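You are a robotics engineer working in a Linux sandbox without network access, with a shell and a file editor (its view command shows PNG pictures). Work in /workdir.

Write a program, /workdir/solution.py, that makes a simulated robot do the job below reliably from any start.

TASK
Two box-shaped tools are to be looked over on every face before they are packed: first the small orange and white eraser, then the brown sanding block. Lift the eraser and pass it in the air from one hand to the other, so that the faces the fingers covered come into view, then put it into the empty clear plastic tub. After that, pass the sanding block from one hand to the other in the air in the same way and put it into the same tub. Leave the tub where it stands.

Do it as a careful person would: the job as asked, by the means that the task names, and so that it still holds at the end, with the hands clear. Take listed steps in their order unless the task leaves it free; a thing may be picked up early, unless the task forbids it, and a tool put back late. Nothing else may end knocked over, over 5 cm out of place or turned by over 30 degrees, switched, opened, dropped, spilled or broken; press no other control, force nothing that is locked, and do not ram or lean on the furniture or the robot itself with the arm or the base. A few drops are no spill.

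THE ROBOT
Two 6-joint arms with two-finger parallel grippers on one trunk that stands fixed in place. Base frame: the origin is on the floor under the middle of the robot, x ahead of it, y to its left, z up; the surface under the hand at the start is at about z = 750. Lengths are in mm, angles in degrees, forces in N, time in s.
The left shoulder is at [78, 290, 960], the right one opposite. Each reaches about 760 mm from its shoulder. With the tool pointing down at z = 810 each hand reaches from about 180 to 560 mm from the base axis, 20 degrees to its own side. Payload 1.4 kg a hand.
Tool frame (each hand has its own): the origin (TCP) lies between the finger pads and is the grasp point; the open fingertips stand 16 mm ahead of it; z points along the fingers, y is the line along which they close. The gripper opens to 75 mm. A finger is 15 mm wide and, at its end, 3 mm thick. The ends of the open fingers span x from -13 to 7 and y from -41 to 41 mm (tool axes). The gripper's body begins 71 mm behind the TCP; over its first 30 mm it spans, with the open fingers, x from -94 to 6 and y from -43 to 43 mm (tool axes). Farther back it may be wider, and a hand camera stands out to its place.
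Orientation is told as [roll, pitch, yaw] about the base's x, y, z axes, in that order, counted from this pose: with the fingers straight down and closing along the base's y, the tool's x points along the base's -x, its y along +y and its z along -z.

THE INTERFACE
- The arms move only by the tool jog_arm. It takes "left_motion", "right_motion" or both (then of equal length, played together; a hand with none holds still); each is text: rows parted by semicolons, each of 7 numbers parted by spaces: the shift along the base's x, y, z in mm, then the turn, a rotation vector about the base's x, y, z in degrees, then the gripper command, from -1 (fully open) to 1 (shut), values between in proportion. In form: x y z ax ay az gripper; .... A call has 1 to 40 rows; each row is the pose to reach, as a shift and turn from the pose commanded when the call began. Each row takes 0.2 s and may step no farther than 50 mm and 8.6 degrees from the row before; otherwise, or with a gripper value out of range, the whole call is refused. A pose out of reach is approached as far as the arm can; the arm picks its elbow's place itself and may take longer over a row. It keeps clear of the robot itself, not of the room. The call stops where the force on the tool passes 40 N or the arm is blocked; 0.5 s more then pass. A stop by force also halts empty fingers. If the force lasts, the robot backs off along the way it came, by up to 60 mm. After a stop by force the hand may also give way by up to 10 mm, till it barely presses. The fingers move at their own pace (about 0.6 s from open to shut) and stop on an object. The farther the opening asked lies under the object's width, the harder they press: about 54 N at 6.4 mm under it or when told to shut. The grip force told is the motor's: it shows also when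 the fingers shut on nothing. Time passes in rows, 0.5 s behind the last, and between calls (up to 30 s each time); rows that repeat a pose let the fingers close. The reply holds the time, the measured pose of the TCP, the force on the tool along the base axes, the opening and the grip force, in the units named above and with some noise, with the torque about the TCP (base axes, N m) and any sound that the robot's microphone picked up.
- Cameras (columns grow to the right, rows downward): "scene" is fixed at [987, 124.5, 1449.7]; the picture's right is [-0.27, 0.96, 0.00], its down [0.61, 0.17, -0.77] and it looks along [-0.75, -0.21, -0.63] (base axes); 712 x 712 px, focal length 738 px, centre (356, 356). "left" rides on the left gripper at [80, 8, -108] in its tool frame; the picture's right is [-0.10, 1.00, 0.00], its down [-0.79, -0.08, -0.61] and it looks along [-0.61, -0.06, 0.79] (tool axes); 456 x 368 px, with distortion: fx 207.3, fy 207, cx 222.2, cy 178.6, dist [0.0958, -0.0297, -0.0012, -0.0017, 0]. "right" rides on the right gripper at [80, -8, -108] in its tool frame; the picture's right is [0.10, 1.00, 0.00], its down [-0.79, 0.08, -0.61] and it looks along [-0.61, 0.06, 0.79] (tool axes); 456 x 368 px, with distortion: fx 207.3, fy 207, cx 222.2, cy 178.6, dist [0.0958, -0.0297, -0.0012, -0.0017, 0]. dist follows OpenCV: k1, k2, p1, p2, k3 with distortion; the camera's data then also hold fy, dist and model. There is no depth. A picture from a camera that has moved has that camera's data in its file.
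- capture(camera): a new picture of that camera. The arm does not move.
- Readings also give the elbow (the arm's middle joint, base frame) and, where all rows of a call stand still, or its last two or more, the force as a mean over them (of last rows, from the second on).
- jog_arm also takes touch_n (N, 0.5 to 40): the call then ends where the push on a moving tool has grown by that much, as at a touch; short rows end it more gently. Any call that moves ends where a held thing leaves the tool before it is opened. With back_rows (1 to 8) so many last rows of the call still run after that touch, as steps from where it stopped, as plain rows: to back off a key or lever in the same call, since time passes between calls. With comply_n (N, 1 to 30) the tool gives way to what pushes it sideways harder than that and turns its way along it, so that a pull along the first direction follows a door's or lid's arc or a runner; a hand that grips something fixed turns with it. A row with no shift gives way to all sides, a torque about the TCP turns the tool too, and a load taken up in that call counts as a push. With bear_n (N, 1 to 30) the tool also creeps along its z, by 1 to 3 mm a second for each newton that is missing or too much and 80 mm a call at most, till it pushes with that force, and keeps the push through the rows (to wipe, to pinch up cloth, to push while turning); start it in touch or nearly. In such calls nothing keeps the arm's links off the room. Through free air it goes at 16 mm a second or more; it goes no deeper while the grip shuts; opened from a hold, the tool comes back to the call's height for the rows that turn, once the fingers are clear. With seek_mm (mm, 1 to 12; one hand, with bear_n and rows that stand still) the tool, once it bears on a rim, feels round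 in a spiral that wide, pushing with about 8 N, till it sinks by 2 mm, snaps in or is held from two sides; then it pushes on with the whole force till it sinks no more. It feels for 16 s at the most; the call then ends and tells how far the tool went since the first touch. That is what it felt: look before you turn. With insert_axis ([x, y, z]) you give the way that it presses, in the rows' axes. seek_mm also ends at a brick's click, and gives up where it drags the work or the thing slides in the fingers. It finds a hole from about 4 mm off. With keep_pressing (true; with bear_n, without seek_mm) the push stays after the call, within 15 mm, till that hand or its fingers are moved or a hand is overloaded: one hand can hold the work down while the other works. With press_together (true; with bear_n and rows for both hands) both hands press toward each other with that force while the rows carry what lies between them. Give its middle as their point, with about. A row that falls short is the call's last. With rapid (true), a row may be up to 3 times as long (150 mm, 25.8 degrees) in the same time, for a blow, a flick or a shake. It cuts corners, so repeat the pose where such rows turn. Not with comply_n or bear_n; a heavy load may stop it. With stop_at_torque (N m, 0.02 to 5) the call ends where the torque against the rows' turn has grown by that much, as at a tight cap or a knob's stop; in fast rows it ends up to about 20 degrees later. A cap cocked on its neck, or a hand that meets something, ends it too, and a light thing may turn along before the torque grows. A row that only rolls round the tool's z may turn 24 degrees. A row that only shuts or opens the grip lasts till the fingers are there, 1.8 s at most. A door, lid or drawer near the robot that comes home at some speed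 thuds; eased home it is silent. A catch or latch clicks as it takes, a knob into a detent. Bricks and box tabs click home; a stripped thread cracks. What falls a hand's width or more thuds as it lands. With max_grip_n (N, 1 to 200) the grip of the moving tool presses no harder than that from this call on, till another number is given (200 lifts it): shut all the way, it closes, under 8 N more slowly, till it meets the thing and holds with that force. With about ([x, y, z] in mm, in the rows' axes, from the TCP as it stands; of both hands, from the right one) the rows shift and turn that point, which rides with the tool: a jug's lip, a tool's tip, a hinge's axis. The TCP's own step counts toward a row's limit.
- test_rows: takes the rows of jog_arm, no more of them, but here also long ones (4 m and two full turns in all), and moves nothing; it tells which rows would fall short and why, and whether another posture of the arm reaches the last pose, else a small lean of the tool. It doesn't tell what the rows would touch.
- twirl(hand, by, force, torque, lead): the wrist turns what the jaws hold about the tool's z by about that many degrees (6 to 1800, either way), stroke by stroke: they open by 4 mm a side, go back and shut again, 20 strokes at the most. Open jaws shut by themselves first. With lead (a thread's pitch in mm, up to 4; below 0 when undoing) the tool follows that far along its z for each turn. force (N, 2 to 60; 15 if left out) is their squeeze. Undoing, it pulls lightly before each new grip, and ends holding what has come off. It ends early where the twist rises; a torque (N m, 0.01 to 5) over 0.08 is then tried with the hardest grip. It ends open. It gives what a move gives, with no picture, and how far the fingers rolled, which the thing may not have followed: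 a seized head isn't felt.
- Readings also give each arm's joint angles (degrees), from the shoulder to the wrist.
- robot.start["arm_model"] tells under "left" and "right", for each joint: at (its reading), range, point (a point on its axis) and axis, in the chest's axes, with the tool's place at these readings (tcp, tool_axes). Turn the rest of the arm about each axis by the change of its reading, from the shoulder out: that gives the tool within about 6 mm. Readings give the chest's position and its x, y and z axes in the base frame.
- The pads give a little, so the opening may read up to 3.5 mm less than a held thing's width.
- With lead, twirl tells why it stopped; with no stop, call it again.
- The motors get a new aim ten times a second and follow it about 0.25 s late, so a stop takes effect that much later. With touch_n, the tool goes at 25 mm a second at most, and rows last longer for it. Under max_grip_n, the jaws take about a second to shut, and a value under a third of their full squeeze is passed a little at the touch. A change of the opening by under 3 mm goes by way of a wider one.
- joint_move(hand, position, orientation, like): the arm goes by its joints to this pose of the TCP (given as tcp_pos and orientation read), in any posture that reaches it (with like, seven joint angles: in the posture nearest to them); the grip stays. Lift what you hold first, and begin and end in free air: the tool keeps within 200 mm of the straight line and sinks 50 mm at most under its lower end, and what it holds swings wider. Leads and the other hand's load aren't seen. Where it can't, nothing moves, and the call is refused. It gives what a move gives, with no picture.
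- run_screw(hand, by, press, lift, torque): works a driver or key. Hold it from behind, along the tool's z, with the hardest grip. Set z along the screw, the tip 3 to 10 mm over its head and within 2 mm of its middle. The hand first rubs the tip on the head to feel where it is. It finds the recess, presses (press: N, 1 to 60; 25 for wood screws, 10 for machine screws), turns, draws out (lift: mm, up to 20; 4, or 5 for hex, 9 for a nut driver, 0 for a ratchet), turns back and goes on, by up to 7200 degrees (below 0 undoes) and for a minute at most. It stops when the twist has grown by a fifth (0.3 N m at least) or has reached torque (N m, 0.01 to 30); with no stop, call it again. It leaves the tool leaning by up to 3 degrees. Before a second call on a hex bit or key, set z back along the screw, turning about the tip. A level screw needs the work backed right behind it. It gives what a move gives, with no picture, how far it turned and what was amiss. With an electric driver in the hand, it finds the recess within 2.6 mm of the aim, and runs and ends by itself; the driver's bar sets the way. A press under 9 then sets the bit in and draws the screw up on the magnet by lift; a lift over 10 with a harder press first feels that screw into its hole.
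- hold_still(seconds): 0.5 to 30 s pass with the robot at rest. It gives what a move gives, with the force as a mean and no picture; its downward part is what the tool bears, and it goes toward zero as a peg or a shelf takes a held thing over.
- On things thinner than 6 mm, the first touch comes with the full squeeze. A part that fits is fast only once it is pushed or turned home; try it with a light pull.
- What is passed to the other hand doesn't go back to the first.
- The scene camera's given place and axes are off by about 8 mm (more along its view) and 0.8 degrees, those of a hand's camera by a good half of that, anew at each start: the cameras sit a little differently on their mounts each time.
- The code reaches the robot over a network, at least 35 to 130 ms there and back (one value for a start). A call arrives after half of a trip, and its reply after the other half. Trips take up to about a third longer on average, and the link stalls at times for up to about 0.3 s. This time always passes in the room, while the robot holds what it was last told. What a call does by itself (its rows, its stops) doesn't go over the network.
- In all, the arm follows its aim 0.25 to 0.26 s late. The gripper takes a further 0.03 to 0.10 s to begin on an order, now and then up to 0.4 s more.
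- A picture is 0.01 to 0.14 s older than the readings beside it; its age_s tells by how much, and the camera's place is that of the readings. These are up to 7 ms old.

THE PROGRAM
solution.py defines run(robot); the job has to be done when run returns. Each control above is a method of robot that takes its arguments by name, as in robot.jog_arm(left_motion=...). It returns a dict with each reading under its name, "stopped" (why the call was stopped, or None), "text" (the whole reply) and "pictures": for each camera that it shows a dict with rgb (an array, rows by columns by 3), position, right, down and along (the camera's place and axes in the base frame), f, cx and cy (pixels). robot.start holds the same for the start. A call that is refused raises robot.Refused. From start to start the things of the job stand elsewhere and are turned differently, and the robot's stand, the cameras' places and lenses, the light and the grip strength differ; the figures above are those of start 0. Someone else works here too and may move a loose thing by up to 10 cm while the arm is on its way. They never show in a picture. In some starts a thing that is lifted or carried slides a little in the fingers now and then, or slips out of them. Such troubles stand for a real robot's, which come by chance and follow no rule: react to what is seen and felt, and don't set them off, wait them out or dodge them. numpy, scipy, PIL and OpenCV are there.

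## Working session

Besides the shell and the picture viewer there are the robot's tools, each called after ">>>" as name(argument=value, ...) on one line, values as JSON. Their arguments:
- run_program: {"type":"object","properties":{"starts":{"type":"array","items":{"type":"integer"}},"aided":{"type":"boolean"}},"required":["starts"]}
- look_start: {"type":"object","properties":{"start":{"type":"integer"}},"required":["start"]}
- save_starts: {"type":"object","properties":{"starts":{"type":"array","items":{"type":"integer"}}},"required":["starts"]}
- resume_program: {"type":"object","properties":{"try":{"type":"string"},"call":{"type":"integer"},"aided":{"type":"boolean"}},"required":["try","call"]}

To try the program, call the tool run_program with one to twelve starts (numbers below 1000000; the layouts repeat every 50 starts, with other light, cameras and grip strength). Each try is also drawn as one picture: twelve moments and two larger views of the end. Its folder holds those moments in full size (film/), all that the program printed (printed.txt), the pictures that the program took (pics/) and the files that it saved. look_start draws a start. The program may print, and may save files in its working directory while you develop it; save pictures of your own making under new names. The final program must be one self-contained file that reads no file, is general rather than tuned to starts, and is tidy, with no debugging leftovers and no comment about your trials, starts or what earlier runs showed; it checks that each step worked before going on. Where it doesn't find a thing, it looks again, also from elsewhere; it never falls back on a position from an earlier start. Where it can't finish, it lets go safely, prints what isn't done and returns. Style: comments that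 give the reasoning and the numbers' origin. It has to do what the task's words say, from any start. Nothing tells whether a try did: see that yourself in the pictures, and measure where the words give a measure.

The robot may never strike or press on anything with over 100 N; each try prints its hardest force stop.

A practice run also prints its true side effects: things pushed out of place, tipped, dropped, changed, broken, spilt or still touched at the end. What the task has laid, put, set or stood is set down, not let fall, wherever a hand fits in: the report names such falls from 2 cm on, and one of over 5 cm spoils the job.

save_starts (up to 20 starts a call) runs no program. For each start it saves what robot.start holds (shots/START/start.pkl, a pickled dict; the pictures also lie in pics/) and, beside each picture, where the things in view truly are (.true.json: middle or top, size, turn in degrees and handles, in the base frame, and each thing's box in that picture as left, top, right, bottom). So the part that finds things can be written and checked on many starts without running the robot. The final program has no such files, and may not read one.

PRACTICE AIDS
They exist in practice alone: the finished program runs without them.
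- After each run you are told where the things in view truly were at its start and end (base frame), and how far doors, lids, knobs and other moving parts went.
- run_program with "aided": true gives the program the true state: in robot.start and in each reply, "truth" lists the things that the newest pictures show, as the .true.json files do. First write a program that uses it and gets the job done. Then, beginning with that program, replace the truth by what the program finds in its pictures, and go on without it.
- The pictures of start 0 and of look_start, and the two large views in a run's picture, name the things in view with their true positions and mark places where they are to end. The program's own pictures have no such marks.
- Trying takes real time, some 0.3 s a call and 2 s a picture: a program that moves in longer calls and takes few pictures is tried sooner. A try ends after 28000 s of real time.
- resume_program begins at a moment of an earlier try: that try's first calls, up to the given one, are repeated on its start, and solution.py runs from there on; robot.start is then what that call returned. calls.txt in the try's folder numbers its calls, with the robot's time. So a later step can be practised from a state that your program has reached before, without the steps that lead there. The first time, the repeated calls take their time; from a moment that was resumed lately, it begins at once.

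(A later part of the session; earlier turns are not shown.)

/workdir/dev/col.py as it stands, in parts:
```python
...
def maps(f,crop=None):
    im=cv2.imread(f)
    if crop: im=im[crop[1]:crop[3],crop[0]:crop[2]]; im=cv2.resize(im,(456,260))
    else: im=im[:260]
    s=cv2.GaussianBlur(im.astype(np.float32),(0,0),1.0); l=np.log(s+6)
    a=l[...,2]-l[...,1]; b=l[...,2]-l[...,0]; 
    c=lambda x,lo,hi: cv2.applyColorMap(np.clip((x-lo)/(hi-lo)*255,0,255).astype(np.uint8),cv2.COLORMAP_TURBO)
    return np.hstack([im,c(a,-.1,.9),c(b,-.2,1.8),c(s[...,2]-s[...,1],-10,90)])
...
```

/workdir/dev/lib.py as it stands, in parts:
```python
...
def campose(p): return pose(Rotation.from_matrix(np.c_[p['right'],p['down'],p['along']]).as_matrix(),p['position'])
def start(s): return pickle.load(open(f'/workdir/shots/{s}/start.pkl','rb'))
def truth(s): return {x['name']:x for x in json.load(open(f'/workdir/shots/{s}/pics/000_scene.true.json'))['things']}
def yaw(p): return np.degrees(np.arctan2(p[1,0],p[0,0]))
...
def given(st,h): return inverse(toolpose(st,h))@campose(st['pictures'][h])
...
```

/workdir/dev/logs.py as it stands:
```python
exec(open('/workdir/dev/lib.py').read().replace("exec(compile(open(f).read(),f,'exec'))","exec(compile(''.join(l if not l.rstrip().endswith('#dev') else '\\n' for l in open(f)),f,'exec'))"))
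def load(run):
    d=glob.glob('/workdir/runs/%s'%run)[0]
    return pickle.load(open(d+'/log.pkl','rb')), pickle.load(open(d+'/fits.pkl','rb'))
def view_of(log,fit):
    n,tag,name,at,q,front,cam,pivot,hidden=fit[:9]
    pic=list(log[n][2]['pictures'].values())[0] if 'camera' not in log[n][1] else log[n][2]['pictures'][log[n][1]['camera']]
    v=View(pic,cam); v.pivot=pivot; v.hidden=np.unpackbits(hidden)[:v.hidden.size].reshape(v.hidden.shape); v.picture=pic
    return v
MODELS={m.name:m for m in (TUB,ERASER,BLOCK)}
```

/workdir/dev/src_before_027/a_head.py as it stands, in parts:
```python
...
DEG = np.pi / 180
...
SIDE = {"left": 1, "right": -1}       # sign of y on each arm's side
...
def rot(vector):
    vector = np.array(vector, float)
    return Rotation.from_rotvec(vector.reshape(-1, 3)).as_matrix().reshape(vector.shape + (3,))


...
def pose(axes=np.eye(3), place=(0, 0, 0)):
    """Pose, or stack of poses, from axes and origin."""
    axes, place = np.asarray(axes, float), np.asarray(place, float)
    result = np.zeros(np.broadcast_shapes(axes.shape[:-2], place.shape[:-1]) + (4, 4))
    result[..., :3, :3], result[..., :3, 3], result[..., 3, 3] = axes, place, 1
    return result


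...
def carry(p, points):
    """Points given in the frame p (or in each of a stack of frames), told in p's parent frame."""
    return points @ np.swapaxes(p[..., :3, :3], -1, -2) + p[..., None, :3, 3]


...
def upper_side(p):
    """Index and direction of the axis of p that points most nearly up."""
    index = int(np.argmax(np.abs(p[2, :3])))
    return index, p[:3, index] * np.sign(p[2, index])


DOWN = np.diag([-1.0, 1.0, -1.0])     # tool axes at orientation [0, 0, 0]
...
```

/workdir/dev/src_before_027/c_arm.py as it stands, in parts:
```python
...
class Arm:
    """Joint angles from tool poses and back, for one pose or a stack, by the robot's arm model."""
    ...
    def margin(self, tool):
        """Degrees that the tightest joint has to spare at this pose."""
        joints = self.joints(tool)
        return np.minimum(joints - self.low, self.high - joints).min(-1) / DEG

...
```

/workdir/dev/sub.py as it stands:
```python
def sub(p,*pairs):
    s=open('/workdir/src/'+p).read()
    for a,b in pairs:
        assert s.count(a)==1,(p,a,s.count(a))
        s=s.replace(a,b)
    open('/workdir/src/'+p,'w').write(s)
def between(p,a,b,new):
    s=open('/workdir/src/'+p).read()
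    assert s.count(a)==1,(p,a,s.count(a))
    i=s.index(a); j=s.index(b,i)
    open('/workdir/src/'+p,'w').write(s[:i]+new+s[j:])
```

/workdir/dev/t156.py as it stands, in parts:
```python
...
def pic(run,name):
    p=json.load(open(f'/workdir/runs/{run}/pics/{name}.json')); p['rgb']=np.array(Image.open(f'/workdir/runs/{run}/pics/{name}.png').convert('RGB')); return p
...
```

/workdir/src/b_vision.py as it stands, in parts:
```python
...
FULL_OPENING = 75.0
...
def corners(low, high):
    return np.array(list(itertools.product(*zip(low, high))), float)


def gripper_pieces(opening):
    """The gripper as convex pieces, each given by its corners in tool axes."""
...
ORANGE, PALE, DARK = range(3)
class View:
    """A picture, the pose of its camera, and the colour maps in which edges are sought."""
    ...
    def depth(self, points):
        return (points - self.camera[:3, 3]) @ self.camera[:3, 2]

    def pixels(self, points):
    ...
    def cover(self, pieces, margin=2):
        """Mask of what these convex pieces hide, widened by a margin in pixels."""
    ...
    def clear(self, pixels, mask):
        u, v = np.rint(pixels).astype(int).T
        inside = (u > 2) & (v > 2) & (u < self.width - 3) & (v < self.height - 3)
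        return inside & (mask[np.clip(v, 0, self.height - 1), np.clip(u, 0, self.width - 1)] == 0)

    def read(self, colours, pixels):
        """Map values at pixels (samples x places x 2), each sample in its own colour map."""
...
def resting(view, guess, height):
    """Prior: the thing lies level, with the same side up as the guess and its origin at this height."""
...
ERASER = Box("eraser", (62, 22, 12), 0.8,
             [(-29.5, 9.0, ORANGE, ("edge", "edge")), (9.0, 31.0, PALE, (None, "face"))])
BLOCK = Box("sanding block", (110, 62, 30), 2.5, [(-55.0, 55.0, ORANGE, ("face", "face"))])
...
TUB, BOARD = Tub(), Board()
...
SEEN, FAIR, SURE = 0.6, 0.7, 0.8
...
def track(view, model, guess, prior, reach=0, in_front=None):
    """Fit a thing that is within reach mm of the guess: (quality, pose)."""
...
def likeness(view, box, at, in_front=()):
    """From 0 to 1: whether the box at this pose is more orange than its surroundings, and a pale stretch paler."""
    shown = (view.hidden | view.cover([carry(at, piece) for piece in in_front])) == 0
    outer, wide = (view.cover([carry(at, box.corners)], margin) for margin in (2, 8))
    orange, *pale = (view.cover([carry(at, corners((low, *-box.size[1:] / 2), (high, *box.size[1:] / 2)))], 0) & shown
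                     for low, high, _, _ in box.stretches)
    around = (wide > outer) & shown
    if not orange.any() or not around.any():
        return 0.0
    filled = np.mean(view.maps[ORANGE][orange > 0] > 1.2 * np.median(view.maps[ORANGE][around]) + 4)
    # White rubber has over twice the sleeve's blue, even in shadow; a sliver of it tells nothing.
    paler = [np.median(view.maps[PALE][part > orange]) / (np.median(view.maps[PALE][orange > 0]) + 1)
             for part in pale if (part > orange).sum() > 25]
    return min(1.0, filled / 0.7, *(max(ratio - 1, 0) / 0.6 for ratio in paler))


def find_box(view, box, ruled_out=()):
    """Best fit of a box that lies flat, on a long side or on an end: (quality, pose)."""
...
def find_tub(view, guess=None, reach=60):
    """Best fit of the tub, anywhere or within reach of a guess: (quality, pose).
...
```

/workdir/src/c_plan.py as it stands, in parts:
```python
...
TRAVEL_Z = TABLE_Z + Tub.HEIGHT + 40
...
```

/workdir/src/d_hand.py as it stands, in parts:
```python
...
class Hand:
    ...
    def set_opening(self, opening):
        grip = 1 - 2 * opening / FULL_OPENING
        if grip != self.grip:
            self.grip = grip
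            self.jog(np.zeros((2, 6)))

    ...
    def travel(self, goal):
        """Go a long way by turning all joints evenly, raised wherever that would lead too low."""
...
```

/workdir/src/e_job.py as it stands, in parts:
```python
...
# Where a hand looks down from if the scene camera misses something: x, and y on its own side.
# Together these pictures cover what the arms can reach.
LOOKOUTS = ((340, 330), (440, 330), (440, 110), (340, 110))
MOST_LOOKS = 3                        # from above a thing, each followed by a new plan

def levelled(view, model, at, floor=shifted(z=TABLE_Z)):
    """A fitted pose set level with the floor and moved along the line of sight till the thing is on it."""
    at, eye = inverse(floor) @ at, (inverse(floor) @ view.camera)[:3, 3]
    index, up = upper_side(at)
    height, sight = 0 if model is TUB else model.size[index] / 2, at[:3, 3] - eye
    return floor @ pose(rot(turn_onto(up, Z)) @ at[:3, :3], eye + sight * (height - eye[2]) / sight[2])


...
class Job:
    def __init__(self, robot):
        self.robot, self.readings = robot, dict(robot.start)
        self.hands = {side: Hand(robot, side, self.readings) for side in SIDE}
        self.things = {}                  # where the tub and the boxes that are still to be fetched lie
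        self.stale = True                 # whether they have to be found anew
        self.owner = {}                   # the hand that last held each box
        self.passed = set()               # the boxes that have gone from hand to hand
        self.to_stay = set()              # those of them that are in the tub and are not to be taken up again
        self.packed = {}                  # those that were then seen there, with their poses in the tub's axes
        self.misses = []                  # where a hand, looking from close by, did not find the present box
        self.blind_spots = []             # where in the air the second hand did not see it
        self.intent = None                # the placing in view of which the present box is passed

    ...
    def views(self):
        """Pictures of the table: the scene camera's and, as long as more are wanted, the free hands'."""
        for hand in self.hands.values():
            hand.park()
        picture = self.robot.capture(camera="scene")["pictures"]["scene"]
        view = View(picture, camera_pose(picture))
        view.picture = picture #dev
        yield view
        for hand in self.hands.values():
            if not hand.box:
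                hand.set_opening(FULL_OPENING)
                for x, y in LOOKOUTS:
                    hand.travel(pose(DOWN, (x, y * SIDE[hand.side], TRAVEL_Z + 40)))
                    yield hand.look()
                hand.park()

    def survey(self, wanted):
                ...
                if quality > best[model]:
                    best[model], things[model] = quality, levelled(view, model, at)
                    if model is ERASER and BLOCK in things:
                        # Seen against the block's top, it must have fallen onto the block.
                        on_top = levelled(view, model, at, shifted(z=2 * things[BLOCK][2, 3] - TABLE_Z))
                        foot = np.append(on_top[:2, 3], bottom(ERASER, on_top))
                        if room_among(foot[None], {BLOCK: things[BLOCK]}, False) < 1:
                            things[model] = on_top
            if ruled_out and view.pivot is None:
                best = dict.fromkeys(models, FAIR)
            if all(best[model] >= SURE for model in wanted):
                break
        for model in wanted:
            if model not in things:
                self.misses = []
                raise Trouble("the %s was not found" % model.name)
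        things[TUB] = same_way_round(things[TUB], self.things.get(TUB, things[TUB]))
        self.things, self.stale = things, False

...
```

View /workdir/dev/a.jpg

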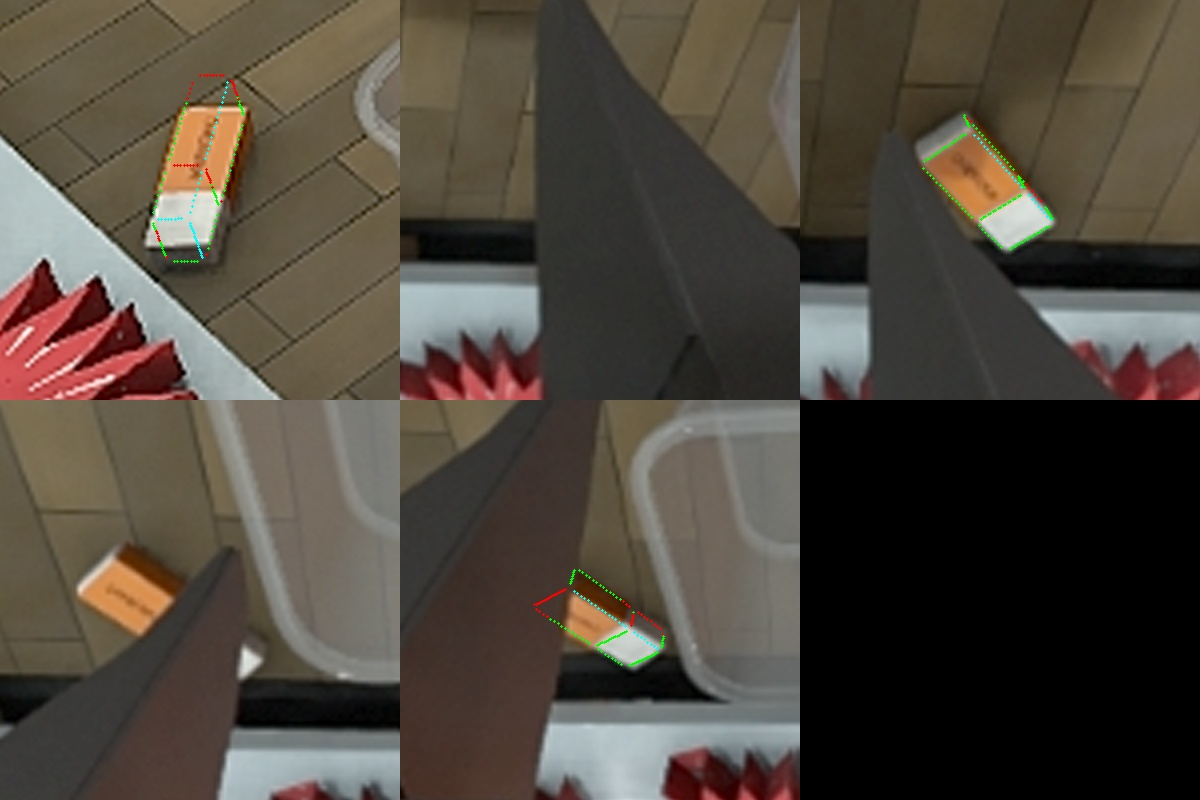

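>>> save_starts(starts=[200,201,202,203,204,205,206,207,208,209,210,211,212,213,214,215,216,217,218,219])

```text
shots/200: start.pkl, pics/000_scene.true.json, pics/000_right.true.json, pics/000_left.true.json
shots/201: start.pkl, pics/000_scene.true.json, pics/000_right.true.json, pics/000_left.true.json
shots/202: start.pkl, pics/000_scene.true.json, pics/000_right.true.json, pics/000_left.true.json
shots/203: start.pkl, pics/000_scene.true.json, pics/000_right.true.json, pics/000_left.true.json
shots/204: start.pkl, pics/000_scene.true.json, pics/000_right.true.json, pics/000_left.true.json
shots/205: start.pkl, pics/000_scene.true.json, pics/000_right.true.json, pics/000_left.true.json
shots/206: start.pkl, pics/000_scene.true.json, pics/000_right.true.json, pics/000_left.true.json
shots/207: start.pkl, pics/000_scene.true.json, pics/000_right.true.json, pics/000_left.true.json
shots/208: start.pkl, pics/000_scene.true.json, pics/000_right.true.json, pics/000_left.true.json
shots/209: start.pkl, pics/000_scene.true.json, pics/000_right.true.json, pics/000_left.true.json
shots/210: start.pkl, pics/000_scene.true.json, pics/000_right.true.json, pics/000_left.true.json
shots/211: start.pkl, pics/000_scene.true.json, pics/000_right.true.json, pics/000_left.true.json
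shots/212: start.pkl, pics/000_scene.true.json, pics/000_right.true.json, pics/000_left.true.json
shots/213: start.pkl, pics/000_scene.true.json, pics/000_right.true.json, pics/000_left.true.json
shots/214: start.pkl, pics/000_scene.true.json, pics/000_right.true.json, pics/000_left.true.json
shots/215: start.pkl, pics/000_scene.true.json, pics/000_right.true.json, pics/000_left.true.json
shots/216: start.pkl, pics/000_scene.true.json, pics/000_right.true.json, pics/000_left.true.json
shots/217: start.pkl, pics/000_scene.true.json, pics/000_right.true.json, pics/000_left.true.json
shots/218: start.pkl, pics/000_scene.true.json, pics/000_right.true.json, pics/000_left.true.json
shots/219: start.pkl, pics/000_scene.true.json, pics/000_right.true.json, pics/000_left.true.json
```

```bash
cd /workdir; cat >> dev/t156.py <<'EOF'
  p=pic('028_start156','003_scene'); v=View(p,campose(p)); true=pose(rot(44*DEG*Z),(547,-214,756))
  q,at=track(v,ERASER,true,resting(v,true,756),40); box=ERASER
  o,pl=(v.cover([carry(at, corners((low, *-box.size[1:] / 2), (high, *box.size[1:] / 2)))], 0) for low, high, _, _ in box.stretches)
  print('sleeve blue',np.percentile(v.maps[PALE][o>0],[10,25,50,75,90]),'white blue',np.percentile(v.maps[PALE][pl>o],[10,25,50,75,90]))
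EOF
python3 dev/t156.py | tail -1
```

```text
sleeve blue [ 16.3  54.1  64.4  78.3 187.8] white blue [ 23.9  33.5  66.6 177.1 186.5]
```

>>> save_starts(starts=[220,221,222,223,224,225,226,227,228,229,230,231,232,233,234,235,236,237,238,239])

```text
shots/220: start.pkl, pics/000_scene.true.json, pics/000_right.true.json, pics/000_left.true.json
shots/221: start.pkl, pics/000_scene.true.json, pics/000_right.true.json, pics/000_left.true.json
shots/222: start.pkl, pics/000_scene.true.json, pics/000_right.true.json, pics/000_left.true.json
shots/223: start.pkl, pics/000_scene.true.json, pics/000_right.true.json, pics/000_left.true.json
shots/224: start.pkl, pics/000_scene.true.json, pics/000_right.true.json, pics/000_left.true.json
shots/225: start.pkl, pics/000_scene.true.json, pics/000_right.true.json, pics/000_left.true.json
shots/226: start.pkl, pics/000_scene.true.json, pics/000_right.true.json, pics/000_left.true.json
shots/227: start.pkl, pics/000_scene.true.json, pics/000_right.true.json, pics/000_left.true.json
shots/228: start.pkl, pics/000_scene.true.json, pics/000_right.true.json, pics/000_left.true.json
shots/229: start.pkl, pics/000_scene.true.json, pics/000_right.true.json, pics/000_left.true.json
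shots/230: start.pkl, pics/000_scene.true.json, pics/000_right.true.json, pics/000_left.true.json
shots/231: start.pkl, pics/000_scene.true.json, pics/000_right.true.json, pics/000_left.true.json
shots/232: start.pkl, pics/000_scene.true.json, pics/000_right.true.json, pics/000_left.true.json
shots/233: start.pkl, pics/000_scene.true.json, pics/000_right.true.json, pics/000_left.true.json
shots/234: start.pkl, pics/000_scene.true.json, pics/000_right.true.json, pics/000_left.true.json
shots/235: start.pkl, pics/000_scene.true.json, pics/000_right.true.json, pics/000_left.true.json
shots/236: start.pkl, pics/000_scene.true.json, pics/000_right.true.json, pics/000_left.true.json
shots/237: start.pkl, pics/000_scene.true.json, pics/000_right.true.json, pics/000_left.true.json
shots/238: start.pkl, pics/000_scene.true.json, pics/000_right.true.json, pics/000_left.true.json
shots/239: start.pkl, pics/000_scene.true.json, pics/000_right.true.json, pics/000_left.true.json
```

>>> save_starts(starts=[250,251,252,253,254,255,256,257,258,259,260,261,262,263,264,265,266,267,268,269])

```text
shots/250: start.pkl, pics/000_scene.true.json, pics/000_right.true.json, pics/000_left.true.json
shots/251: start.pkl, pics/000_scene.true.json, pics/000_right.true.json, pics/000_left.true.json
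shots/252: start.pkl, pics/000_scene.true.json, pics/000_right.true.json, pics/000_left.true.json
shots/253: start.pkl, pics/000_scene.true.json, pics/000_right.true.json, pics/000_left.true.json
shots/254: start.pkl, pics/000_scene.true.json, pics/000_right.true.json, pics/000_left.true.json
shots/255: start.pkl, pics/000_scene.true.json, pics/000_right.true.json, pics/000_left.true.json
shots/256: start.pkl, pics/000_scene.true.json, pics/000_right.true.json, pics/000_left.true.json
shots/257: start.pkl, pics/000_scene.true.json, pics/000_right.true.json, pics/000_left.true.json
shots/258: start.pkl, pics/000_scene.true.json, pics/000_right.true.json, pics/000_left.true.json
shots/259: start.pkl, pics/000_scene.true.json, pics/000_right.true.json, pics/000_left.true.json
shots/260: start.pkl, pics/000_scene.true.json, pics/000_right.true.json, pics/000_left.true.json
shots/261: start.pkl, pics/000_scene.true.json, pics/000_right.true.json, pics/000_left.true.json
shots/262: start.pkl, pics/000_scene.true.json, pics/000_right.true.json, pics/000_left.true.json
shots/263: start.pkl, pics/000_scene.true.json, pics/000_right.true.json, pics/000_left.true.json
shots/264: start.pkl, pics/000_scene.true.json, pics/000_right.true.json, pics/000_left.true.json
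shots/265: start.pkl, pics/000_scene.true.json, pics/000_right.true.json, pics/000_left.true.json
shots/266: start.pkl, pics/000_scene.true.json, pics/000_right.true.json, pics/000_left.true.json
shots/267: start.pkl, pics/000_scene.true.json, pics/000_right.true.json, pics/000_left.true.json
shots/268: start.pkl, pics/000_scene.true.json, pics/000_right.true.json, pics/000_left.true.json
shots/269: start.pkl, pics/000_scene.true.json, pics/000_right.true.json, pics/000_left.true.json
```

>>> save_starts(starts=[270,271,272,273,274,275,276,277,278,279,280,281,282,283,284,285,286,287,288,289])

```text
shots/270: start.pkl, pics/000_scene.true.json, pics/000_right.true.json, pics/000_left.true.json
shots/271: start.pkl, pics/000_scene.true.json, pics/000_right.true.json, pics/000_left.true.json
shots/272: start.pkl, pics/000_scene.true.json, pics/000_right.true.json, pics/000_left.true.json
shots/273: start.pkl, pics/000_scene.true.json, pics/000_right.true.json, pics/000_left.true.json
shots/274: start.pkl, pics/000_scene.true.json, pics/000_right.true.json, pics/000_left.true.json
shots/275: start.pkl, pics/000_scene.true.json, pics/000_right.true.json, pics/000_left.true.json
shots/276: start.pkl, pics/000_scene.true.json, pics/000_right.true.json, pics/000_left.true.json
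shots/277: start.pkl, pics/000_scene.true.json, pics/000_right.true.json, pics/000_left.true.json
shots/278: start.pkl, pics/000_scene.true.json, pics/000_right.true.json, pics/000_left.true.json
shots/279: start.pkl, pics/000_scene.true.json, pics/000_right.true.json, pics/000_left.true.json
shots/280: start.pkl, pics/000_scene.true.json, pics/000_right.true.json, pics/000_left.true.json
shots/281: start.pkl, pics/000_scene.true.json, pics/000_right.true.json, pics/000_left.true.json
shots/282: start.pkl, pics/000_scene.true.json, pics/000_right.true.json, pics/000_left.true.json
shots/283: start.pkl, pics/000_scene.true.json, pics/000_right.true.json, pics/000_left.true.json
shots/284: start.pkl, pics/000_scene.true.json, pics/000_right.true.json, pics/000_left.true.json
shots/285: start.pkl, pics/000_scene.true.json, pics/000_right.true.json, pics/000_left.true.json
shots/286: start.pkl, pics/000_scene.true.json, pics/000_right.true.json, pics/000_left.true.json
shots/287: start.pkl, pics/000_scene.true.json, pics/000_right.true.json, pics/000_left.true.json
shots/288: start.pkl, pics/000_scene.true.json, pics/000_right.true.json, pics/000_left.true.json
shots/289: start.pkl, pics/000_scene.true.json, pics/000_right.true.json, pics/000_left.true.json
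```

>>> save_starts(starts=[300,301,302,303,304,305,306,307,308,309,310,311,312,313,314,315,316,317,318,319])

```text
shots/300: start.pkl, pics/000_scene.true.json, pics/000_right.true.json, pics/000_left.true.json
shots/301: start.pkl, pics/000_scene.true.json, pics/000_right.true.json, pics/000_left.true.json
shots/302: start.pkl, pics/000_scene.true.json, pics/000_right.true.json, pics/000_left.true.json
shots/303: start.pkl, pics/000_scene.true.json, pics/000_right.true.json, pics/000_left.true.json
shots/304: start.pkl, pics/000_scene.true.json, pics/000_right.true.json, pics/000_left.true.json
shots/305: start.pkl, pics/000_scene.true.json, pics/000_right.true.json, pics/000_left.true.json
shots/306: start.pkl, pics/000_scene.true.json, pics/000_right.true.json, pics/000_left.true.json
shots/307: start.pkl, pics/000_scene.true.json, pics/000_right.true.json, pics/000_left.true.json
shots/308: start.pkl, pics/000_scene.true.json, pics/000_right.true.json, pics/000_left.true.json
shots/309: start.pkl, pics/000_scene.true.json, pics/000_right.true.json, pics/000_left.true.json
shots/310: start.pkl, pics/000_scene.true.json, pics/000_right.true.json, pics/000_left.true.json
shots/311: start.pkl, pics/000_scene.true.json, pics/000_right.true.json, pics/000_left.true.json
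shots/312: start.pkl, pics/000_scene.true.json, pics/000_right.true.json, pics/000_left.true.json
shots/313: start.pkl, pics/000_scene.true.json, pics/000_right.true.json, pics/000_left.true.json
shots/314: start.pkl, pics/000_scene.true.json, pics/000_right.true.json, pics/000_left.true.json
shots/315: start.pkl, pics/000_scene.true.json, pics/000_right.true.json, pics/000_left.true.json
shots/316: start.pkl, pics/000_scene.true.json, pics/000_right.true.json, pics/000_left.true.json
shots/317: start.pkl, pics/000_scene.true.json, pics/000_right.true.json, pics/000_left.true.json
shots/318: start.pkl, pics/000_scene.true.json, pics/000_right.true.json, pics/000_left.true.json
shots/319: start.pkl, pics/000_scene.true.json, pics/000_right.true.json, pics/000_left.true.json
```

>>> save_starts(starts=[320,321,322,323,324,325,326,327,328,329,330,331,332,333,334,335,336,337,338,339])

```text
shots/320: start.pkl, pics/000_scene.true.json, pics/000_right.true.json, pics/000_left.true.json
shots/321: start.pkl, pics/000_scene.true.json, pics/000_right.true.json, pics/000_left.true.json
shots/322: start.pkl, pics/000_scene.true.json, pics/000_right.true.json, pics/000_left.true.json
shots/323: start.pkl, pics/000_scene.true.json, pics/000_right.true.json, pics/000_left.true.json
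shots/324: start.pkl, pics/000_scene.true.json, pics/000_right.true.json, pics/000_left.true.json
shots/325: start.pkl, pics/000_scene.true.json, pics/000_right.true.json, pics/000_left.true.json
shots/326: start.pkl, pics/000_scene.true.json, pics/000_right.true.json, pics/000_left.true.json
shots/327: start.pkl, pics/000_scene.true.json, pics/000_right.true.json, pics/000_left.true.json
shots/328: start.pkl, pics/000_scene.true.json, pics/000_right.true.json, pics/000_left.true.json
shots/329: start.pkl, pics/000_scene.true.json, pics/000_right.true.json, pics/000_left.true.json
shots/330: start.pkl, pics/000_scene.true.json, pics/000_right.true.json, pics/000_left.true.json
shots/331: start.pkl, pics/000_scene.true.json, pics/000_right.true.json, pics/000_left.true.json
shots/332: start.pkl, pics/000_scene.true.json, pics/000_right.true.json, pics/000_left.true.json
shots/333: start.pkl, pics/000_scene.true.json, pics/000_right.true.json, pics/000_left.true.json
shots/334: start.pkl, pics/000_scene.true.json, pics/000_right.true.json, pics/000_left.true.json
shots/335: start.pkl, pics/000_scene.true.json, pics/000_right.true.json, pics/000_left.true.json
shots/336: start.pkl, pics/000_scene.true.json, pics/000_right.true.json, pics/000_left.true.json
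shots/337: start.pkl, pics/000_scene.true.json, pics/000_right.true.json, pics/000_left.true.json
shots/338: start.pkl, pics/000_scene.true.json, pics/000_right.true.json, pics/000_left.true.json
shots/339: start.pkl, pics/000_scene.true.json, pics/000_right.true.json, pics/000_left.true.json
```

```bash
cd /workdir; cat shots/200/pics/000_scene.true.json | head -c 900
```

```text
{"time_s": 0.0, "things": [{"name": "eraser", "centre": [514.0, -190.0, 756.0], "size": [62.0, 22.0, 12.0], "yaw": -60.0, "tilt": 0, "foot_top_z": [750.0, 762.0], "box": [455, 579, 501, 647]}, {"name": "scrap tub", "centre": [394.0, 1.0, 785.0], "size": [190.0, 130.0, 70.0], "yaw": -64.0, "tilt": 0, "foot_top_z": [750.0, 820.0], "box": [330, 327, 485, 503]}, {"name": "sanding block", "centre": [443.0, 223.0, 765.0], "size": [110.0, 62.0, 30.0], "yaw": -13.0, "tilt": 0, "foot_top_z": [750.0, 780.0], "box": [436, 275, 541, 347]}, {"name": "foam offcut", "centre": [678.0, 183.0, 789.0], "size": [142.0, 103.0, 15.0], "yaw": 3.0, "tilt": 0, "foot_top_z": [782.0, 797.0], "box": [625, 311, 712, 390]}, {"name": "foam offcut", "centre": [679.0, 301.0, 819.0], "size": [79.0, 58.0, 16.0], "yaw": 96.0, "tilt": 13, "foot_top_z": [802.0, 836.0], "box": [676, 251, 712, 295]}]}
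```

```bash
cd /workdir; cat > dev/ed.py <<'EOF'
exec(open('/workdir/dev/sub.py').read())
sub('b_vision.py',
('''    # White rubber has over twice the sleeve's blue, even in shadow; a sliver of it tells nothing.
    paler = [np.median(view.maps[PALE][part > orange]) / (np.median(view.maps[PALE][orange > 0]) + 1)
''','''    # In the same light, white rubber has over twice the sleeve's blue.  Most of its faces may be
    # in shadow, so its bright quarter counts; a sliver of it tells nothing.
    paler = [np.percentile(view.maps[PALE][part > orange], 75) / (np.median(view.maps[PALE][orange > 0]) + 1)
'''))
EOF
python3 dev/ed.py
cat > dev/t_find.py <<'EOF'
import os; os.environ['OMP_NUM_THREADS']=os.environ['OPENBLAS_NUM_THREADS']='1'
exec(open('/workdir/dev/logs.py').read())
cv2.setNumThreads(1)
from multiprocessing import Pool
def one(s):
    st=start(s); T=truth(s); p=st['pictures']['scene']; v=View(p,campose(p)); out={}
    for m,k in ((ERASER,'eraser'),(BLOCK,'sanding block'),(TUB,'scrap tub')):
        if m.name[0] not in WHAT: continue
        q,at=find_tub(v) if m is TUB else find_box(v,m)
        if k not in T or at is None: out[m.name]=(q,np.nan,np.nan,-1); continue
        at=levelled(v,m,at); per=360 if m is ERASER else 180
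        out[m.name]=(q,np.linalg.norm(at[:2,3]-T[k]['centre'][:2]),abs((yaw(at)-T[k]['yaw']+per/2)%per-per/2),upper_side(at)[0])
    return s,out
WHAT=sys.argv[1]
S=sorted(int(x) for x in os.listdir('/workdir/shots'))
R=Pool(2).map(one,S,4)
pickle.dump(R,open('/workdir/dev/find_%s.pkl'%sys.argv[2],'wb'))
for name in R[0][1]:
    a=np.array([r[name] for _,r in R]); ok=(a[:,1]<65)&(a[:,2]<15)&(a[:,3]==2)
    print(name,'n',len(a),'right&sure',(ok&(a[:,0]>=SURE)).sum(),'right&fair',(ok&(a[:,0]>FAIR)&(a[:,0]<SURE)).sum(),'below fair',(a[:,0]<=FAIR).sum(),'wrong&>fair',(~ok&(a[:,0]>FAIR)).sum())
    for (s,_),x,o in zip(R,a,ok):
        if not o or x[0]<SURE: print('   ',s,'q %.2f off %.0f yaw %.0f up %d'%tuple(x))
EOF
time timeout 570 python3 dev/t_find.py e new
```

```text
eraser n 160 right&sure 152 right&fair 2 below fair 3 wrong&>fair 3
    28 q 0.54 off 208 yaw 95 up 2
    216 q 0.80 off 22 yaw 1 up 2
    253 q 1.00 off 9 yaw 2 up 1
    256 q 0.80 off 9 yaw 2 up 2
    273 q 0.48 off 461 yaw 101 up 1
    306 q 0.95 off 4 yaw 0 up 1
    328 q 0.51 off 15 yaw 1 up 2
    339 q 0.96 off 10 yaw 0 up 1
real	9m0.188s
user	17m21.826s
sys	0m1.368s
```

```bash
cd /workdir; cat > dev/t_cover.py <<'EOF'
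exec(open('/workdir/dev/logs.py').read())
st=start(200); side='left'; arm=Arm(st,side); p=st['pictures'][side]; G=given(st,side)
xs,ys=np.arange(280,660,10),np.arange(-60,500,10)
grid=np.stack(np.broadcast_arrays(xs[:,None],ys,756.),-1).reshape(-1,3)
ring=np.array([(np.cos(a)*34,np.sin(a)*34,0) for a in np.arange(8)*np.pi/4]+[(0,0,0)])
def seen(x,y,opening=75):
    tool=pose(DOWN,(x,y,TRAVEL_Z+40)); v=View(p,tool@G); hid=v.cover([carry(tool,q) for q in gripper_pieces(opening)],3)
    pts=(grid[:,None]+ring).reshape(-1,3)
    ok=(v.clear(v.pixels(pts),hid)&(v.depth(pts)>20)).reshape(len(grid),-1).all(1)
    return ok.reshape(len(xs),len(ys))
def showc(L,op=75):
    c=sum(seen(*l,op).astype(int) for l in L); print(L,op,'covered %.2f'%(c>0).mean(),'margins',[int(arm.margin(pose(DOWN,(x,y,TRAVEL_Z+40)))) for x,y in L])
    for i in range(0,len(xs),3): print(xs[i],''.join(str(k) if k else '.' for k in c[i]))
showc(LOOKOUTS); showc(LOOKOUTS,0)
C=[(x,y) for x in (340,380,420,460,500,520) for y in range(40,460,30) if arm.margin(pose(DOWN,(x,y,TRAVEL_Z+40)))>12]
for op in (75,0):
  M={c:seen(*c,op) for c in C}
  import random; best=(0,None)
  for t in range(30):
    L=random.sample(C,4)
    for it in range(12):
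        i=it%4; base=sum(M[l] for j,l in enumerate(L) if j!=i)>0
        L[i]=max(C,key=lambda c:(base|M[c]).sum())
    best=max(best,((sum(M[l] for l in L)>0).mean(),L))
  showc(best[1],op)
EOF
python3 dev/t_cover.py
```

```text
((340, 330), (440, 330), (440, 110), (340, 110)) 75 covered 0.81 margins [29, 19, 11, 25]
280 11111111..............11111111..........................
310 11111111111111111111222222222222222221111111111111111111
340 11111111111111111222222222222222222222111111111111111111
370 11111111..111112222222221222221122222222111111.111111111
400 22221111111123333333333333222222223333333221111111111111
430 11111111111223333344432222222222333444333331111111111122
460 11111111222223334443322222222222222444433332111111111111
490 11111.111111333333333211111..11111333334433211.....11111
520 11..111111.2233333332211.......1122333333322111......111
550 ..11111..1122333333321...........12333333332..111.......
580 1111...1112233332222211.........1122223333322...111.....
610 1....111122322222222221........1122222222333211...11....
640 ..111111.1.22212221222.........1.222122212221111.....1..
((340, 330), (440, 330), (440, 110), (340, 110)) 0 covered 0.96 margins [29, 19, 11, 25]
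280 11111111..............11111111..........................
310 11111111111111111111222222222222222221111111111111111111
340 11111111111111111222222222222222222222111111111111111111
370 11111111111111121122222222222222222222111111111111111111
400 22222222222222222222244444444333333222222112222222211111
430 22222222222222222233334444444444433333222221222222222222
460 22222222222222223333333344444433333333322222112222222222
490 22222222222221222222233333443333333222222112221122222222
520 22212222222222222222223332233333322222222211222112222222
550 21222222222222222222222222222332222222222222122221122222
580 22222222222222222222211112222122222222222222211222212222
610 22221222222222222222111111.11112222222222222222112221222
640 222222222211111111111111.....111111111111222222211122211
[(420, 310), (420, 220), (340, 130), (340, 430)] 75 covered 0.92 margins [22, 21, 26, 27]
280 ..11111111......................11111111................
310 11111111111111111111111111111122222222211111111111111111
340 11111111111111111111111111122222222222221111111111111111
370 11111111111122222223333334344443333333331111111111111111
400 111111..111111222333333333333334444433333332333322222111
430 11....11111111133333344333333333223333333333333333222111
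460 ...11111111122233233343333222121212112233323232233322111
490 .1111111112222223333333111111111.11111111222333322333111
520 11111111221112333332111111111111.11111111..1333332222311
550 11111111111123322111111211111111111111111..1111233322211
580 11.11111122122111111111221111111111111111.11111111233221
610 .1111111111111111111112221111112211111111211111111112221
640 111..111...1.111.111.222111111222111111112.111.111.111.1
[(380, 40), (340, 430), (340, 130), (340, 310)] 0 covered 0.98 margins [15, 27, 26, 29]
280 ..11111111..........11111111....11111111................
310 11111111111111111122222222222233333333322222222222222222
340 22222222222222233333332222233333333333332222222222222222
370 22222222222223333322333334444443333322333322222211222222
400 22222222222333322222222444444444322222222332211111111222
430 22222211122221222222233344444443332222222232211111111122
460 22221122221111122233333333443333333222221111221111111111
490 22112222111111113333333333223333333332111111112211111111
520 11222111111111222233333222222333333222111111111221111111
550 22211111111122222222322222222223322222221111111112211111
580 21111111122222222221112222222221222222222111111111222111
610 11111112222222222211111222222211122222222221111111122211
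640 11111222111111111111....11111111111111111112211111111111
```

```bash
cd /workdir; cat > dev/ed.py <<'EOF'
exec(open('/workdir/dev/sub.py').read())
sub('e_job.py',
('''# Together these pictures cover what the arms can reach.
LOOKOUTS = ((340, 330), (440, 330), (440, 110), (340, 110))
''','''LOOKOUTS = ((340, 310), (420, 310), (420, 120), (340, 120))
# The fingers hide a part of each picture, least when nearly shut.  So that this is another part of
# the table each time, searches take turns with these openings and outward shifts of the places.
SEARCHES = ((6, 0), (FULL_OPENING, 60), (6, 100), (FULL_OPENING, 0))
'''),
('''        self.stale = True                 # whether they have to be found anew
''','''        self.stale = True                 # whether they have to be found anew
        self.searches = itertools.cycle(SEARCHES)
'''),
('''        yield view
        for hand in self.hands.values():
            if not hand.box:
                hand.set_opening(FULL_OPENING)
                for x, y in LOOKOUTS:
                    hand.travel(pose(DOWN, (x, y * SIDE[hand.side], TRAVEL_Z + 40)))
''','''        yield view
        opening, outward = next(self.searches)
        for hand in self.hands.values():
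            if not hand.box:
                hand.set_opening(opening)
                for x, y in LOOKOUTS:
                    hand.travel(pose(DOWN, (x, (y + outward) * SIDE[hand.side], TRAVEL_Z + 40)))
'''))
EOF
python3 dev/ed.py; sed -i '/^showc(LOOKOUTS)/,$d' dev/t_cover.py; cat >> dev/t_cover.py <<'EOF'
tot=0
for op,d in SEARCHES:
    L=[(x,y+d) for x,y in LOOKOUTS]; c=sum(seen(*l,op).astype(int) for l in L); tot=tot+c
    print(op,d,'%.2f'%(c>0).mean(),'cum %.3f'%(tot>0).mean(),[int(arm.margin(pose(DOWN,(x,y,TRAVEL_Z+40)))) for x,y in L])
showc(LOOKOUTS,6)
EOF
python3 dev/t_cover.py; grep -n "def views" -A 22 src/e_job.py
```

```text
6 0 0.93 cum 0.933 [29, 22, 16, 25]
75.0 60 0.84 cum 0.978 [28, 21, 19, 27]
6 100 0.91 cum 0.984 [28, 20, 21, 28]
75.0 0 0.83 cum 0.987 [29, 22, 16, 25]
((340, 310), (420, 310), (420, 120), (340, 120)) 6 covered 0.93 margins [29, 22, 16, 25]
280 .11111111...........11111111............................
310 11111111111111111122222222222222222222111111111111111111
340 11111111111111122222222222222222222222211111111111111111
370 22222222222223332324433333333333333232332111111111111111
400 22222222222332222333334444444444333333222322222222222222
430 22222222233222233333333344444433333333332223222222222222
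460 22222233222233232222223333433333323222222222222222222222
490 22223322223322222222222332233332222222222232223222222222
520 22322222332222222222221122222122222222222223222212222222
550 32222233222222222222111111211112222222222222232222222222
580 222332222222222222111111....1111122222222222222222222222
610 232222222222222211111.........11112222222222222222222222
640 2222222211111111111.............111111111122222222122221
56:    def views(self):
57-        """Pictures of the table: the scene camera's and, as long as more are wanted, the free hands'."""
58-        for hand in self.hands.values():
59-            hand.park()
60-        picture = self.robot.capture(camera="scene")["pictures"]["scene"]
61-        view = View(picture, camera_pose(picture))
62-        view.picture = picture #dev
63-        yield view
64-        opening, outward = next(self.searches)
65-        for hand in self.hands.values():
66-            if not hand.box:
67-                hand.set_opening(opening)
68-                for x, y in LOOKOUTS:
69-                    hand.travel(pose(DOWN, (x, (y + outward) * SIDE[hand.side], TRAVEL_Z + 40)))
70-                    yield hand.look()
71-                hand.park()
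72-
73-    def survey(self, wanted):
74-        """Find the wanted things anew, and on the way any other box that the hands must keep clear of."""
75-        held = [hand.box for hand in self.hands.values()]
76-        models = [model for model in (TUB, BLOCK, ERASER) if model not in held and model not in self.packed]
77-        best, things = dict.fromkeys(models, FAIR), {}
78-        # Where the box has twice turned out not to be, there is a look-alike, or the scene camera errs widely.
```

```bash
cd /workdir; sed -i '/^tot=0/,$d' dev/t_cover.py; cat >> dev/t_cover.py <<'EOF'
for LO in [((340, 330), (440, 330), (440, 130), (340, 110)),((340, 330), (460, 260), (440, 130), (340, 110)),((340, 340), (470, 280), (420, 140), (340, 100)),((340, 340), (470, 240), (410, 80), (340, 140))]:
  tot=0; print(LO)
  for op,d in SEARCHES:
    L=[(x,y+d) for x,y in LO]; c=sum(seen(*l,op).astype(int) for l in L); tot=tot+c
    print('  ',op,d,'%.3f'%(c[3:]>0).mean(),'cum %.3f'%(tot[3:]>0).mean(),[int(arm.margin(pose(DOWN,(x,y,TRAVEL_Z+40)))) for x,y in L])
EOF
python3 dev/t_cover.py
```

```text
((340, 330), (440, 330), (440, 130), (340, 110))
   6 0 0.975 cum 0.975 [29, 19, 13, 25]
   75.0 60 0.855 cum 0.997 [28, 17, 17, 27]
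   6 100 0.953 cum 1.000 [27, 16, 18, 28]
   75.0 0 0.839 cum 1.000 [29, 19, 13, 25]
((340, 330), (460, 260), (440, 130), (340, 110))
   6 0 0.947 cum 0.947 [29, 15, 13, 25]
   75.0 60 0.903 cum 0.995 [28, 16, 17, 27]
   6 100 0.925 cum 0.997 [27, 15, 18, 28]
   75.0 0 0.898 cum 1.000 [29, 15, 13, 25]
((340, 340), (470, 280), (420, 140), (340, 100))
   6 0 0.945 cum 0.945 [29, 14, 17, 24]
   75.0 60 0.892 cum 0.994 [28, 13, 20, 27]
   6 100 0.929 cum 0.996 [27, 12, 21, 28]
   75.0 0 0.894 cum 1.000 [29, 14, 17, 24]
((340, 340), (470, 240), (410, 80), (340, 140))
   6 0 0.963 cum 0.963 [29, 13, 14, 26]
   75.0 60 0.868 cum 0.997 [28, 14, 19, 28]
   6 100 0.926 cum 0.997 [27, 13, 21, 28]
   75.0 0 0.882 cum 0.999 [29, 13, 14, 26]
```

```bash
cd /workdir; cat > dev/ed.py <<'EOF'
exec(open('/workdir/dev/sub.py').read())
sub('e_job.py',
('LOOKOUTS = ((340, 310), (420, 310), (420, 120), (340, 120))','LOOKOUTS = ((340, 330), (440, 330), (440, 130), (340, 110))'),
('''# the table each time, searches take turns with these openings and outward shifts of the places.
''','''# the table each time, searches take turns with these openings and outward shifts of the places.
# By the camera's and the fingers' geometry, the first two together show nearly all that is in reach.
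'''),
('''        # Where the box has twice turned out not to be, there is a look-alike, or the scene camera errs widely.
''','''        # Where the box has twice turned out not to be, there is a look-alike.
'''),
('''            if ruled_out and view.pivot is None:
                best = dict.fromkeys(models, FAIR)
''','''            # If steps keep failing, the scene camera may err widely; what a hand sees then counts for more.
            if view.pivot is None and min(hand.failures for hand in self.hands.values()) >= 2:
                best = dict.fromkeys(models, FAIR)
'''))
EOF
python3 dev/ed.py
cat > dev/blind.py <<'EOF'


_find_box, _find_tub = find_box, find_tub
def find_box(view, box, ruled_out=()):
    return (0.0, None) if view.pivot is None else _find_box(view, box, ruled_out)
def find_tub(view, guess=None, reach=60):
    return (0.0, None) if view.pivot is None else _find_tub(view, guess, reach)
EOF
./build.sh dev/blind.py dev/spy.py
```

```text
(no output)
```

>>> run_program(starts=[156,137,228,273,253,216], aided=true)

```text
start 156: the program ran to its end; ended at 1525 s after 652 calls; force stops 0; side effects: none; picture: runs/035_start156/film.png
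truly, at the start (base frame, mm): eraser middle [547.0, -214.0, 756.0], turned 44.0 degrees; scrap tub middle [449.0, -70.0, 785.0], turned 96.0 degrees; sanding block middle [377.0, 220.0, 765.0], turned -14.0 degrees
truly, at the end (base frame, mm): eraser middle [455.0, -265.0, 756.0], turned -7.0 degrees; scrap tub middle [449.0, -70.0, 785.0], turned 96.0 degrees; sanding block middle [377.0, 220.0, 765.0], turned -14.0 degrees; wooden box lid middle [700.0, -526.0, 819.0], turned to -0.0 degrees (shut 0.0, open 100.0); foam sheet offcut middle [674.0, 481.0, 766.0], turned 102.0 degrees
truly, parts that move: wooden box lid turns from 0 (shut) to 100 (open) degrees: -0 at the start, -0 to -0 on the way, -0 at the end
The eraser is not where the right hand last saw it.
The right hand is held up on its way to the eraser.
The eraser could not be passed as it was held.
The right hand is held up on its way to the eraser.
The right hand is held up on its way to the eraser.
The right hand is held up on its way to the eraser.
The right hand is held up on its way to the eraser.
The right hand is held up on its way to the eraser.
The right hand is held up on its way to the eraser.
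The right hand is held up on its way to the eraser.
The right hand is held up on its way to the eraser.
The right hand is held up on its way to the eraser.
The right hand is held up on its way to the eraser.
The right hand is held up on its way to the eraser.
The right hand is held up on its way to the eraser.
The right hand is held up on its way to the eraser.
The right hand is held up on its way to the eraser.
The right hand is held up on its way to the eraser.
The eraser is not where the right hand last saw it.
The right hand is held up on its way to the eraser.
Not done: the eraser is neither passed nor packed.
Not done: the sanding block is neither passed nor packed.

start 137: the program ran to its end; ended at 236 s after 135 calls; force stops 0; side effects: none; picture: runs/035_start137/film.png
truly, at the start (base frame, mm): eraser middle [638.0, -321.0, 756.0], turned -134.0 degrees; scrap tub middle [476.0, -42.0, 785.0], turned -118.0 degrees; sanding block middle [479.0, 166.0, 765.0], turned -178.0 degrees
truly, at the end (base frame, mm): eraser middle [482.0, -80.0, 765.0], turned 70.0 degrees; scrap tub middle [476.0, -42.0, 785.0], turned -118.0 degrees; sanding block middle [469.0, -39.0, 785.0], turned 50.0 degrees; pot of red poster paint middle [450.0, 660.0, 771.0], turned 90.0 degrees; pot of green poster paint middle [450.0, 750.0, 771.0], turned 90.0 degrees; flat paint brush middle [525.0, 740.0, 755.0], turned 92.0 degrees; unpainted foam flower head middle [619.0, 661.0, 759.0], turned 104.0 degrees
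truly, parts that move: wooden box lid turns from 0 (shut) to 100 (open) degrees: -0 at the start, -0 to -0 on the way, -0 at the end
Done: the eraser was passed from hand to hand and is in the tub.
Done: the sanding block was passed from hand to hand and is in the tub.

start 228: the program ran to its end; ended at 286 s after 154 calls; force stops 0; side effects: none; picture: runs/035_start228/film.png
truly, at the start (base frame, mm): eraser middle [553.0, -154.0, 757.0], turned 161.0 degrees; scrap tub middle [397.0, 66.0, 785.0], turned -59.0 degrees; sanding block middle [464.0, 330.0, 765.0], turned -48.0 degrees; foam offcut middle [678.0, 183.0, 789.0], turned 3.0 degrees
truly, at the end (base frame, mm): eraser middle [352.0, 79.0, 765.0], turned -61.0 degrees; scrap tub middle [397.0, 66.0, 785.0], turned -59.0 degrees; sanding block middle [409.0, 74.0, 785.0], turned -59.0 degrees; wooden box lid middle [700.0, -476.0, 819.0], turned to -0.0 degrees (shut 0.0, open 100.0); foam offcut middle [679.0, 301.0, 819.0], turned 96.0 degrees; pencil middle [500.0, -790.0, 754.0], turned 96.0 degrees
truly, parts that move: wooden box lid turns from 0 (shut) to 100 (open) degrees: -0 at the start, -0 to -0 on the way, -0 at the end
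The eraser could not be passed as it was held.
Done: the eraser was passed from hand to hand and is in the tub.
Done: the sanding block was passed from hand to hand and is in the tub.

start 273: the program ran to its end; ended at 331 s after 176 calls; force stops 0; side effects: none; picture: runs/035_start273/film.png
truly, at the start (base frame, mm): eraser middle [531.0, -234.0, 756.0], turned -43.0 degrees; scrap tub middle [479.0, -68.0, 785.0], turned -130.0 degrees; sanding block middle [374.0, 207.0, 765.0], turned 48.0 degrees
truly, at the end (base frame, mm): eraser middle [481.0, -106.0, 765.0], turned -122.0 degrees; scrap tub middle [479.0, -68.0, 785.0], turned -130.0 degrees; sanding block middle [472.0, -65.0, 785.0], turned -141.0 degrees; pot of red poster paint middle [350.0, 660.0, 771.0], turned 90.0 degrees; pot of green poster paint middle [350.0, 750.0, 771.0], turned 90.0 degrees; unpainted foam flower head middle [519.0, 661.0, 759.0], turned 104.0 degrees; flat paint brush middle [425.0, 740.0, 755.0], turned 92.0 degrees; foam sheet offcut middle [674.0, 432.0, 766.0], turned 102.0 degrees; wooden box lid middle [700.0, -576.0, 819.0], turned to -0.0 degrees (shut 0.0, open 100.0)
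truly, parts that move: wooden box lid turns from 0 (shut) to 100 (open) degrees: -0 at the start, -0 to -0 on the way, -0 at the end
The eraser is not where the right hand last saw it.
Done: the eraser was passed from hand to hand and is in the tub.
Done: the sanding block was passed from hand to hand and is in the tub.

start 253: the program ran to its end; ended at 358 s after 176 calls; force stops 0; side effects: none; picture: runs/035_start253/film.png
truly, at the start (base frame, mm): eraser middle [583.0, -227.0, 756.0], turned 159.0 degrees; scrap tub middle [462.0, -34.0, 785.0], turned -142.0 degrees; sanding block middle [491.0, 292.0, 765.0], turned 85.0 degrees
truly, at the end (base frame, mm): eraser middle [495.0, 5.0, 765.0], turned -80.0 degrees; scrap tub middle [462.0, -34.0, 785.0], turned -142.0 degrees; sanding block middle [445.0, -58.0, 785.0], turned -109.0 degrees
truly, parts that move: wooden box lid turns from 0 (shut) to 100 (open) degrees: -0 at the start, -0 to -0 on the way, -0 at the end
The eraser is not where the right hand last saw it.
The tub is not where it was seen.
Done: the eraser was passed from hand to hand and is in the tub.
Done: the sanding block was passed from hand to hand and is in the tub.

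start 216: the program ran to its end; ended at 244 s after 134 calls; force stops 0; side effects: none; picture: runs/035_start216/film.png
truly, at the start (base frame, mm): eraser middle [393.0, -196.0, 756.0], turned -152.0 degrees; scrap tub middle [397.0, 38.0, 785.0], turned 71.0 degrees; sanding block middle [410.0, 342.0, 765.0], turned 167.0 degrees; foam offcut middle [678.0, 183.0, 789.0], turned 2.0 degrees
truly, at the end (base frame, mm): eraser middle [419.0, 23.0, 765.0], turned -110.0 degrees; scrap tub middle [397.0, 38.0, 785.0], turned 71.0 degrees; sanding block middle [383.0, 48.0, 785.0], turned 71.0 degrees; wooden box lid middle [700.0, -476.0, 819.0], turned to -0.0 degrees (shut 0.0, open 100.0); foam offcut middle [679.0, 301.0, 819.0], turned 96.0 degrees; foam offcut middle [692.0, 367.0, 786.0], turned 65.0 degrees
truly, parts that move: wooden box lid turns from 0 (shut) to 100 (open) degrees: -0 at the start, -0 to -0 on the way, -0 at the end
Done: the eraser was passed from hand to hand and is in the tub.
Done: the sanding block was passed from hand to hand and is in the tub.
```

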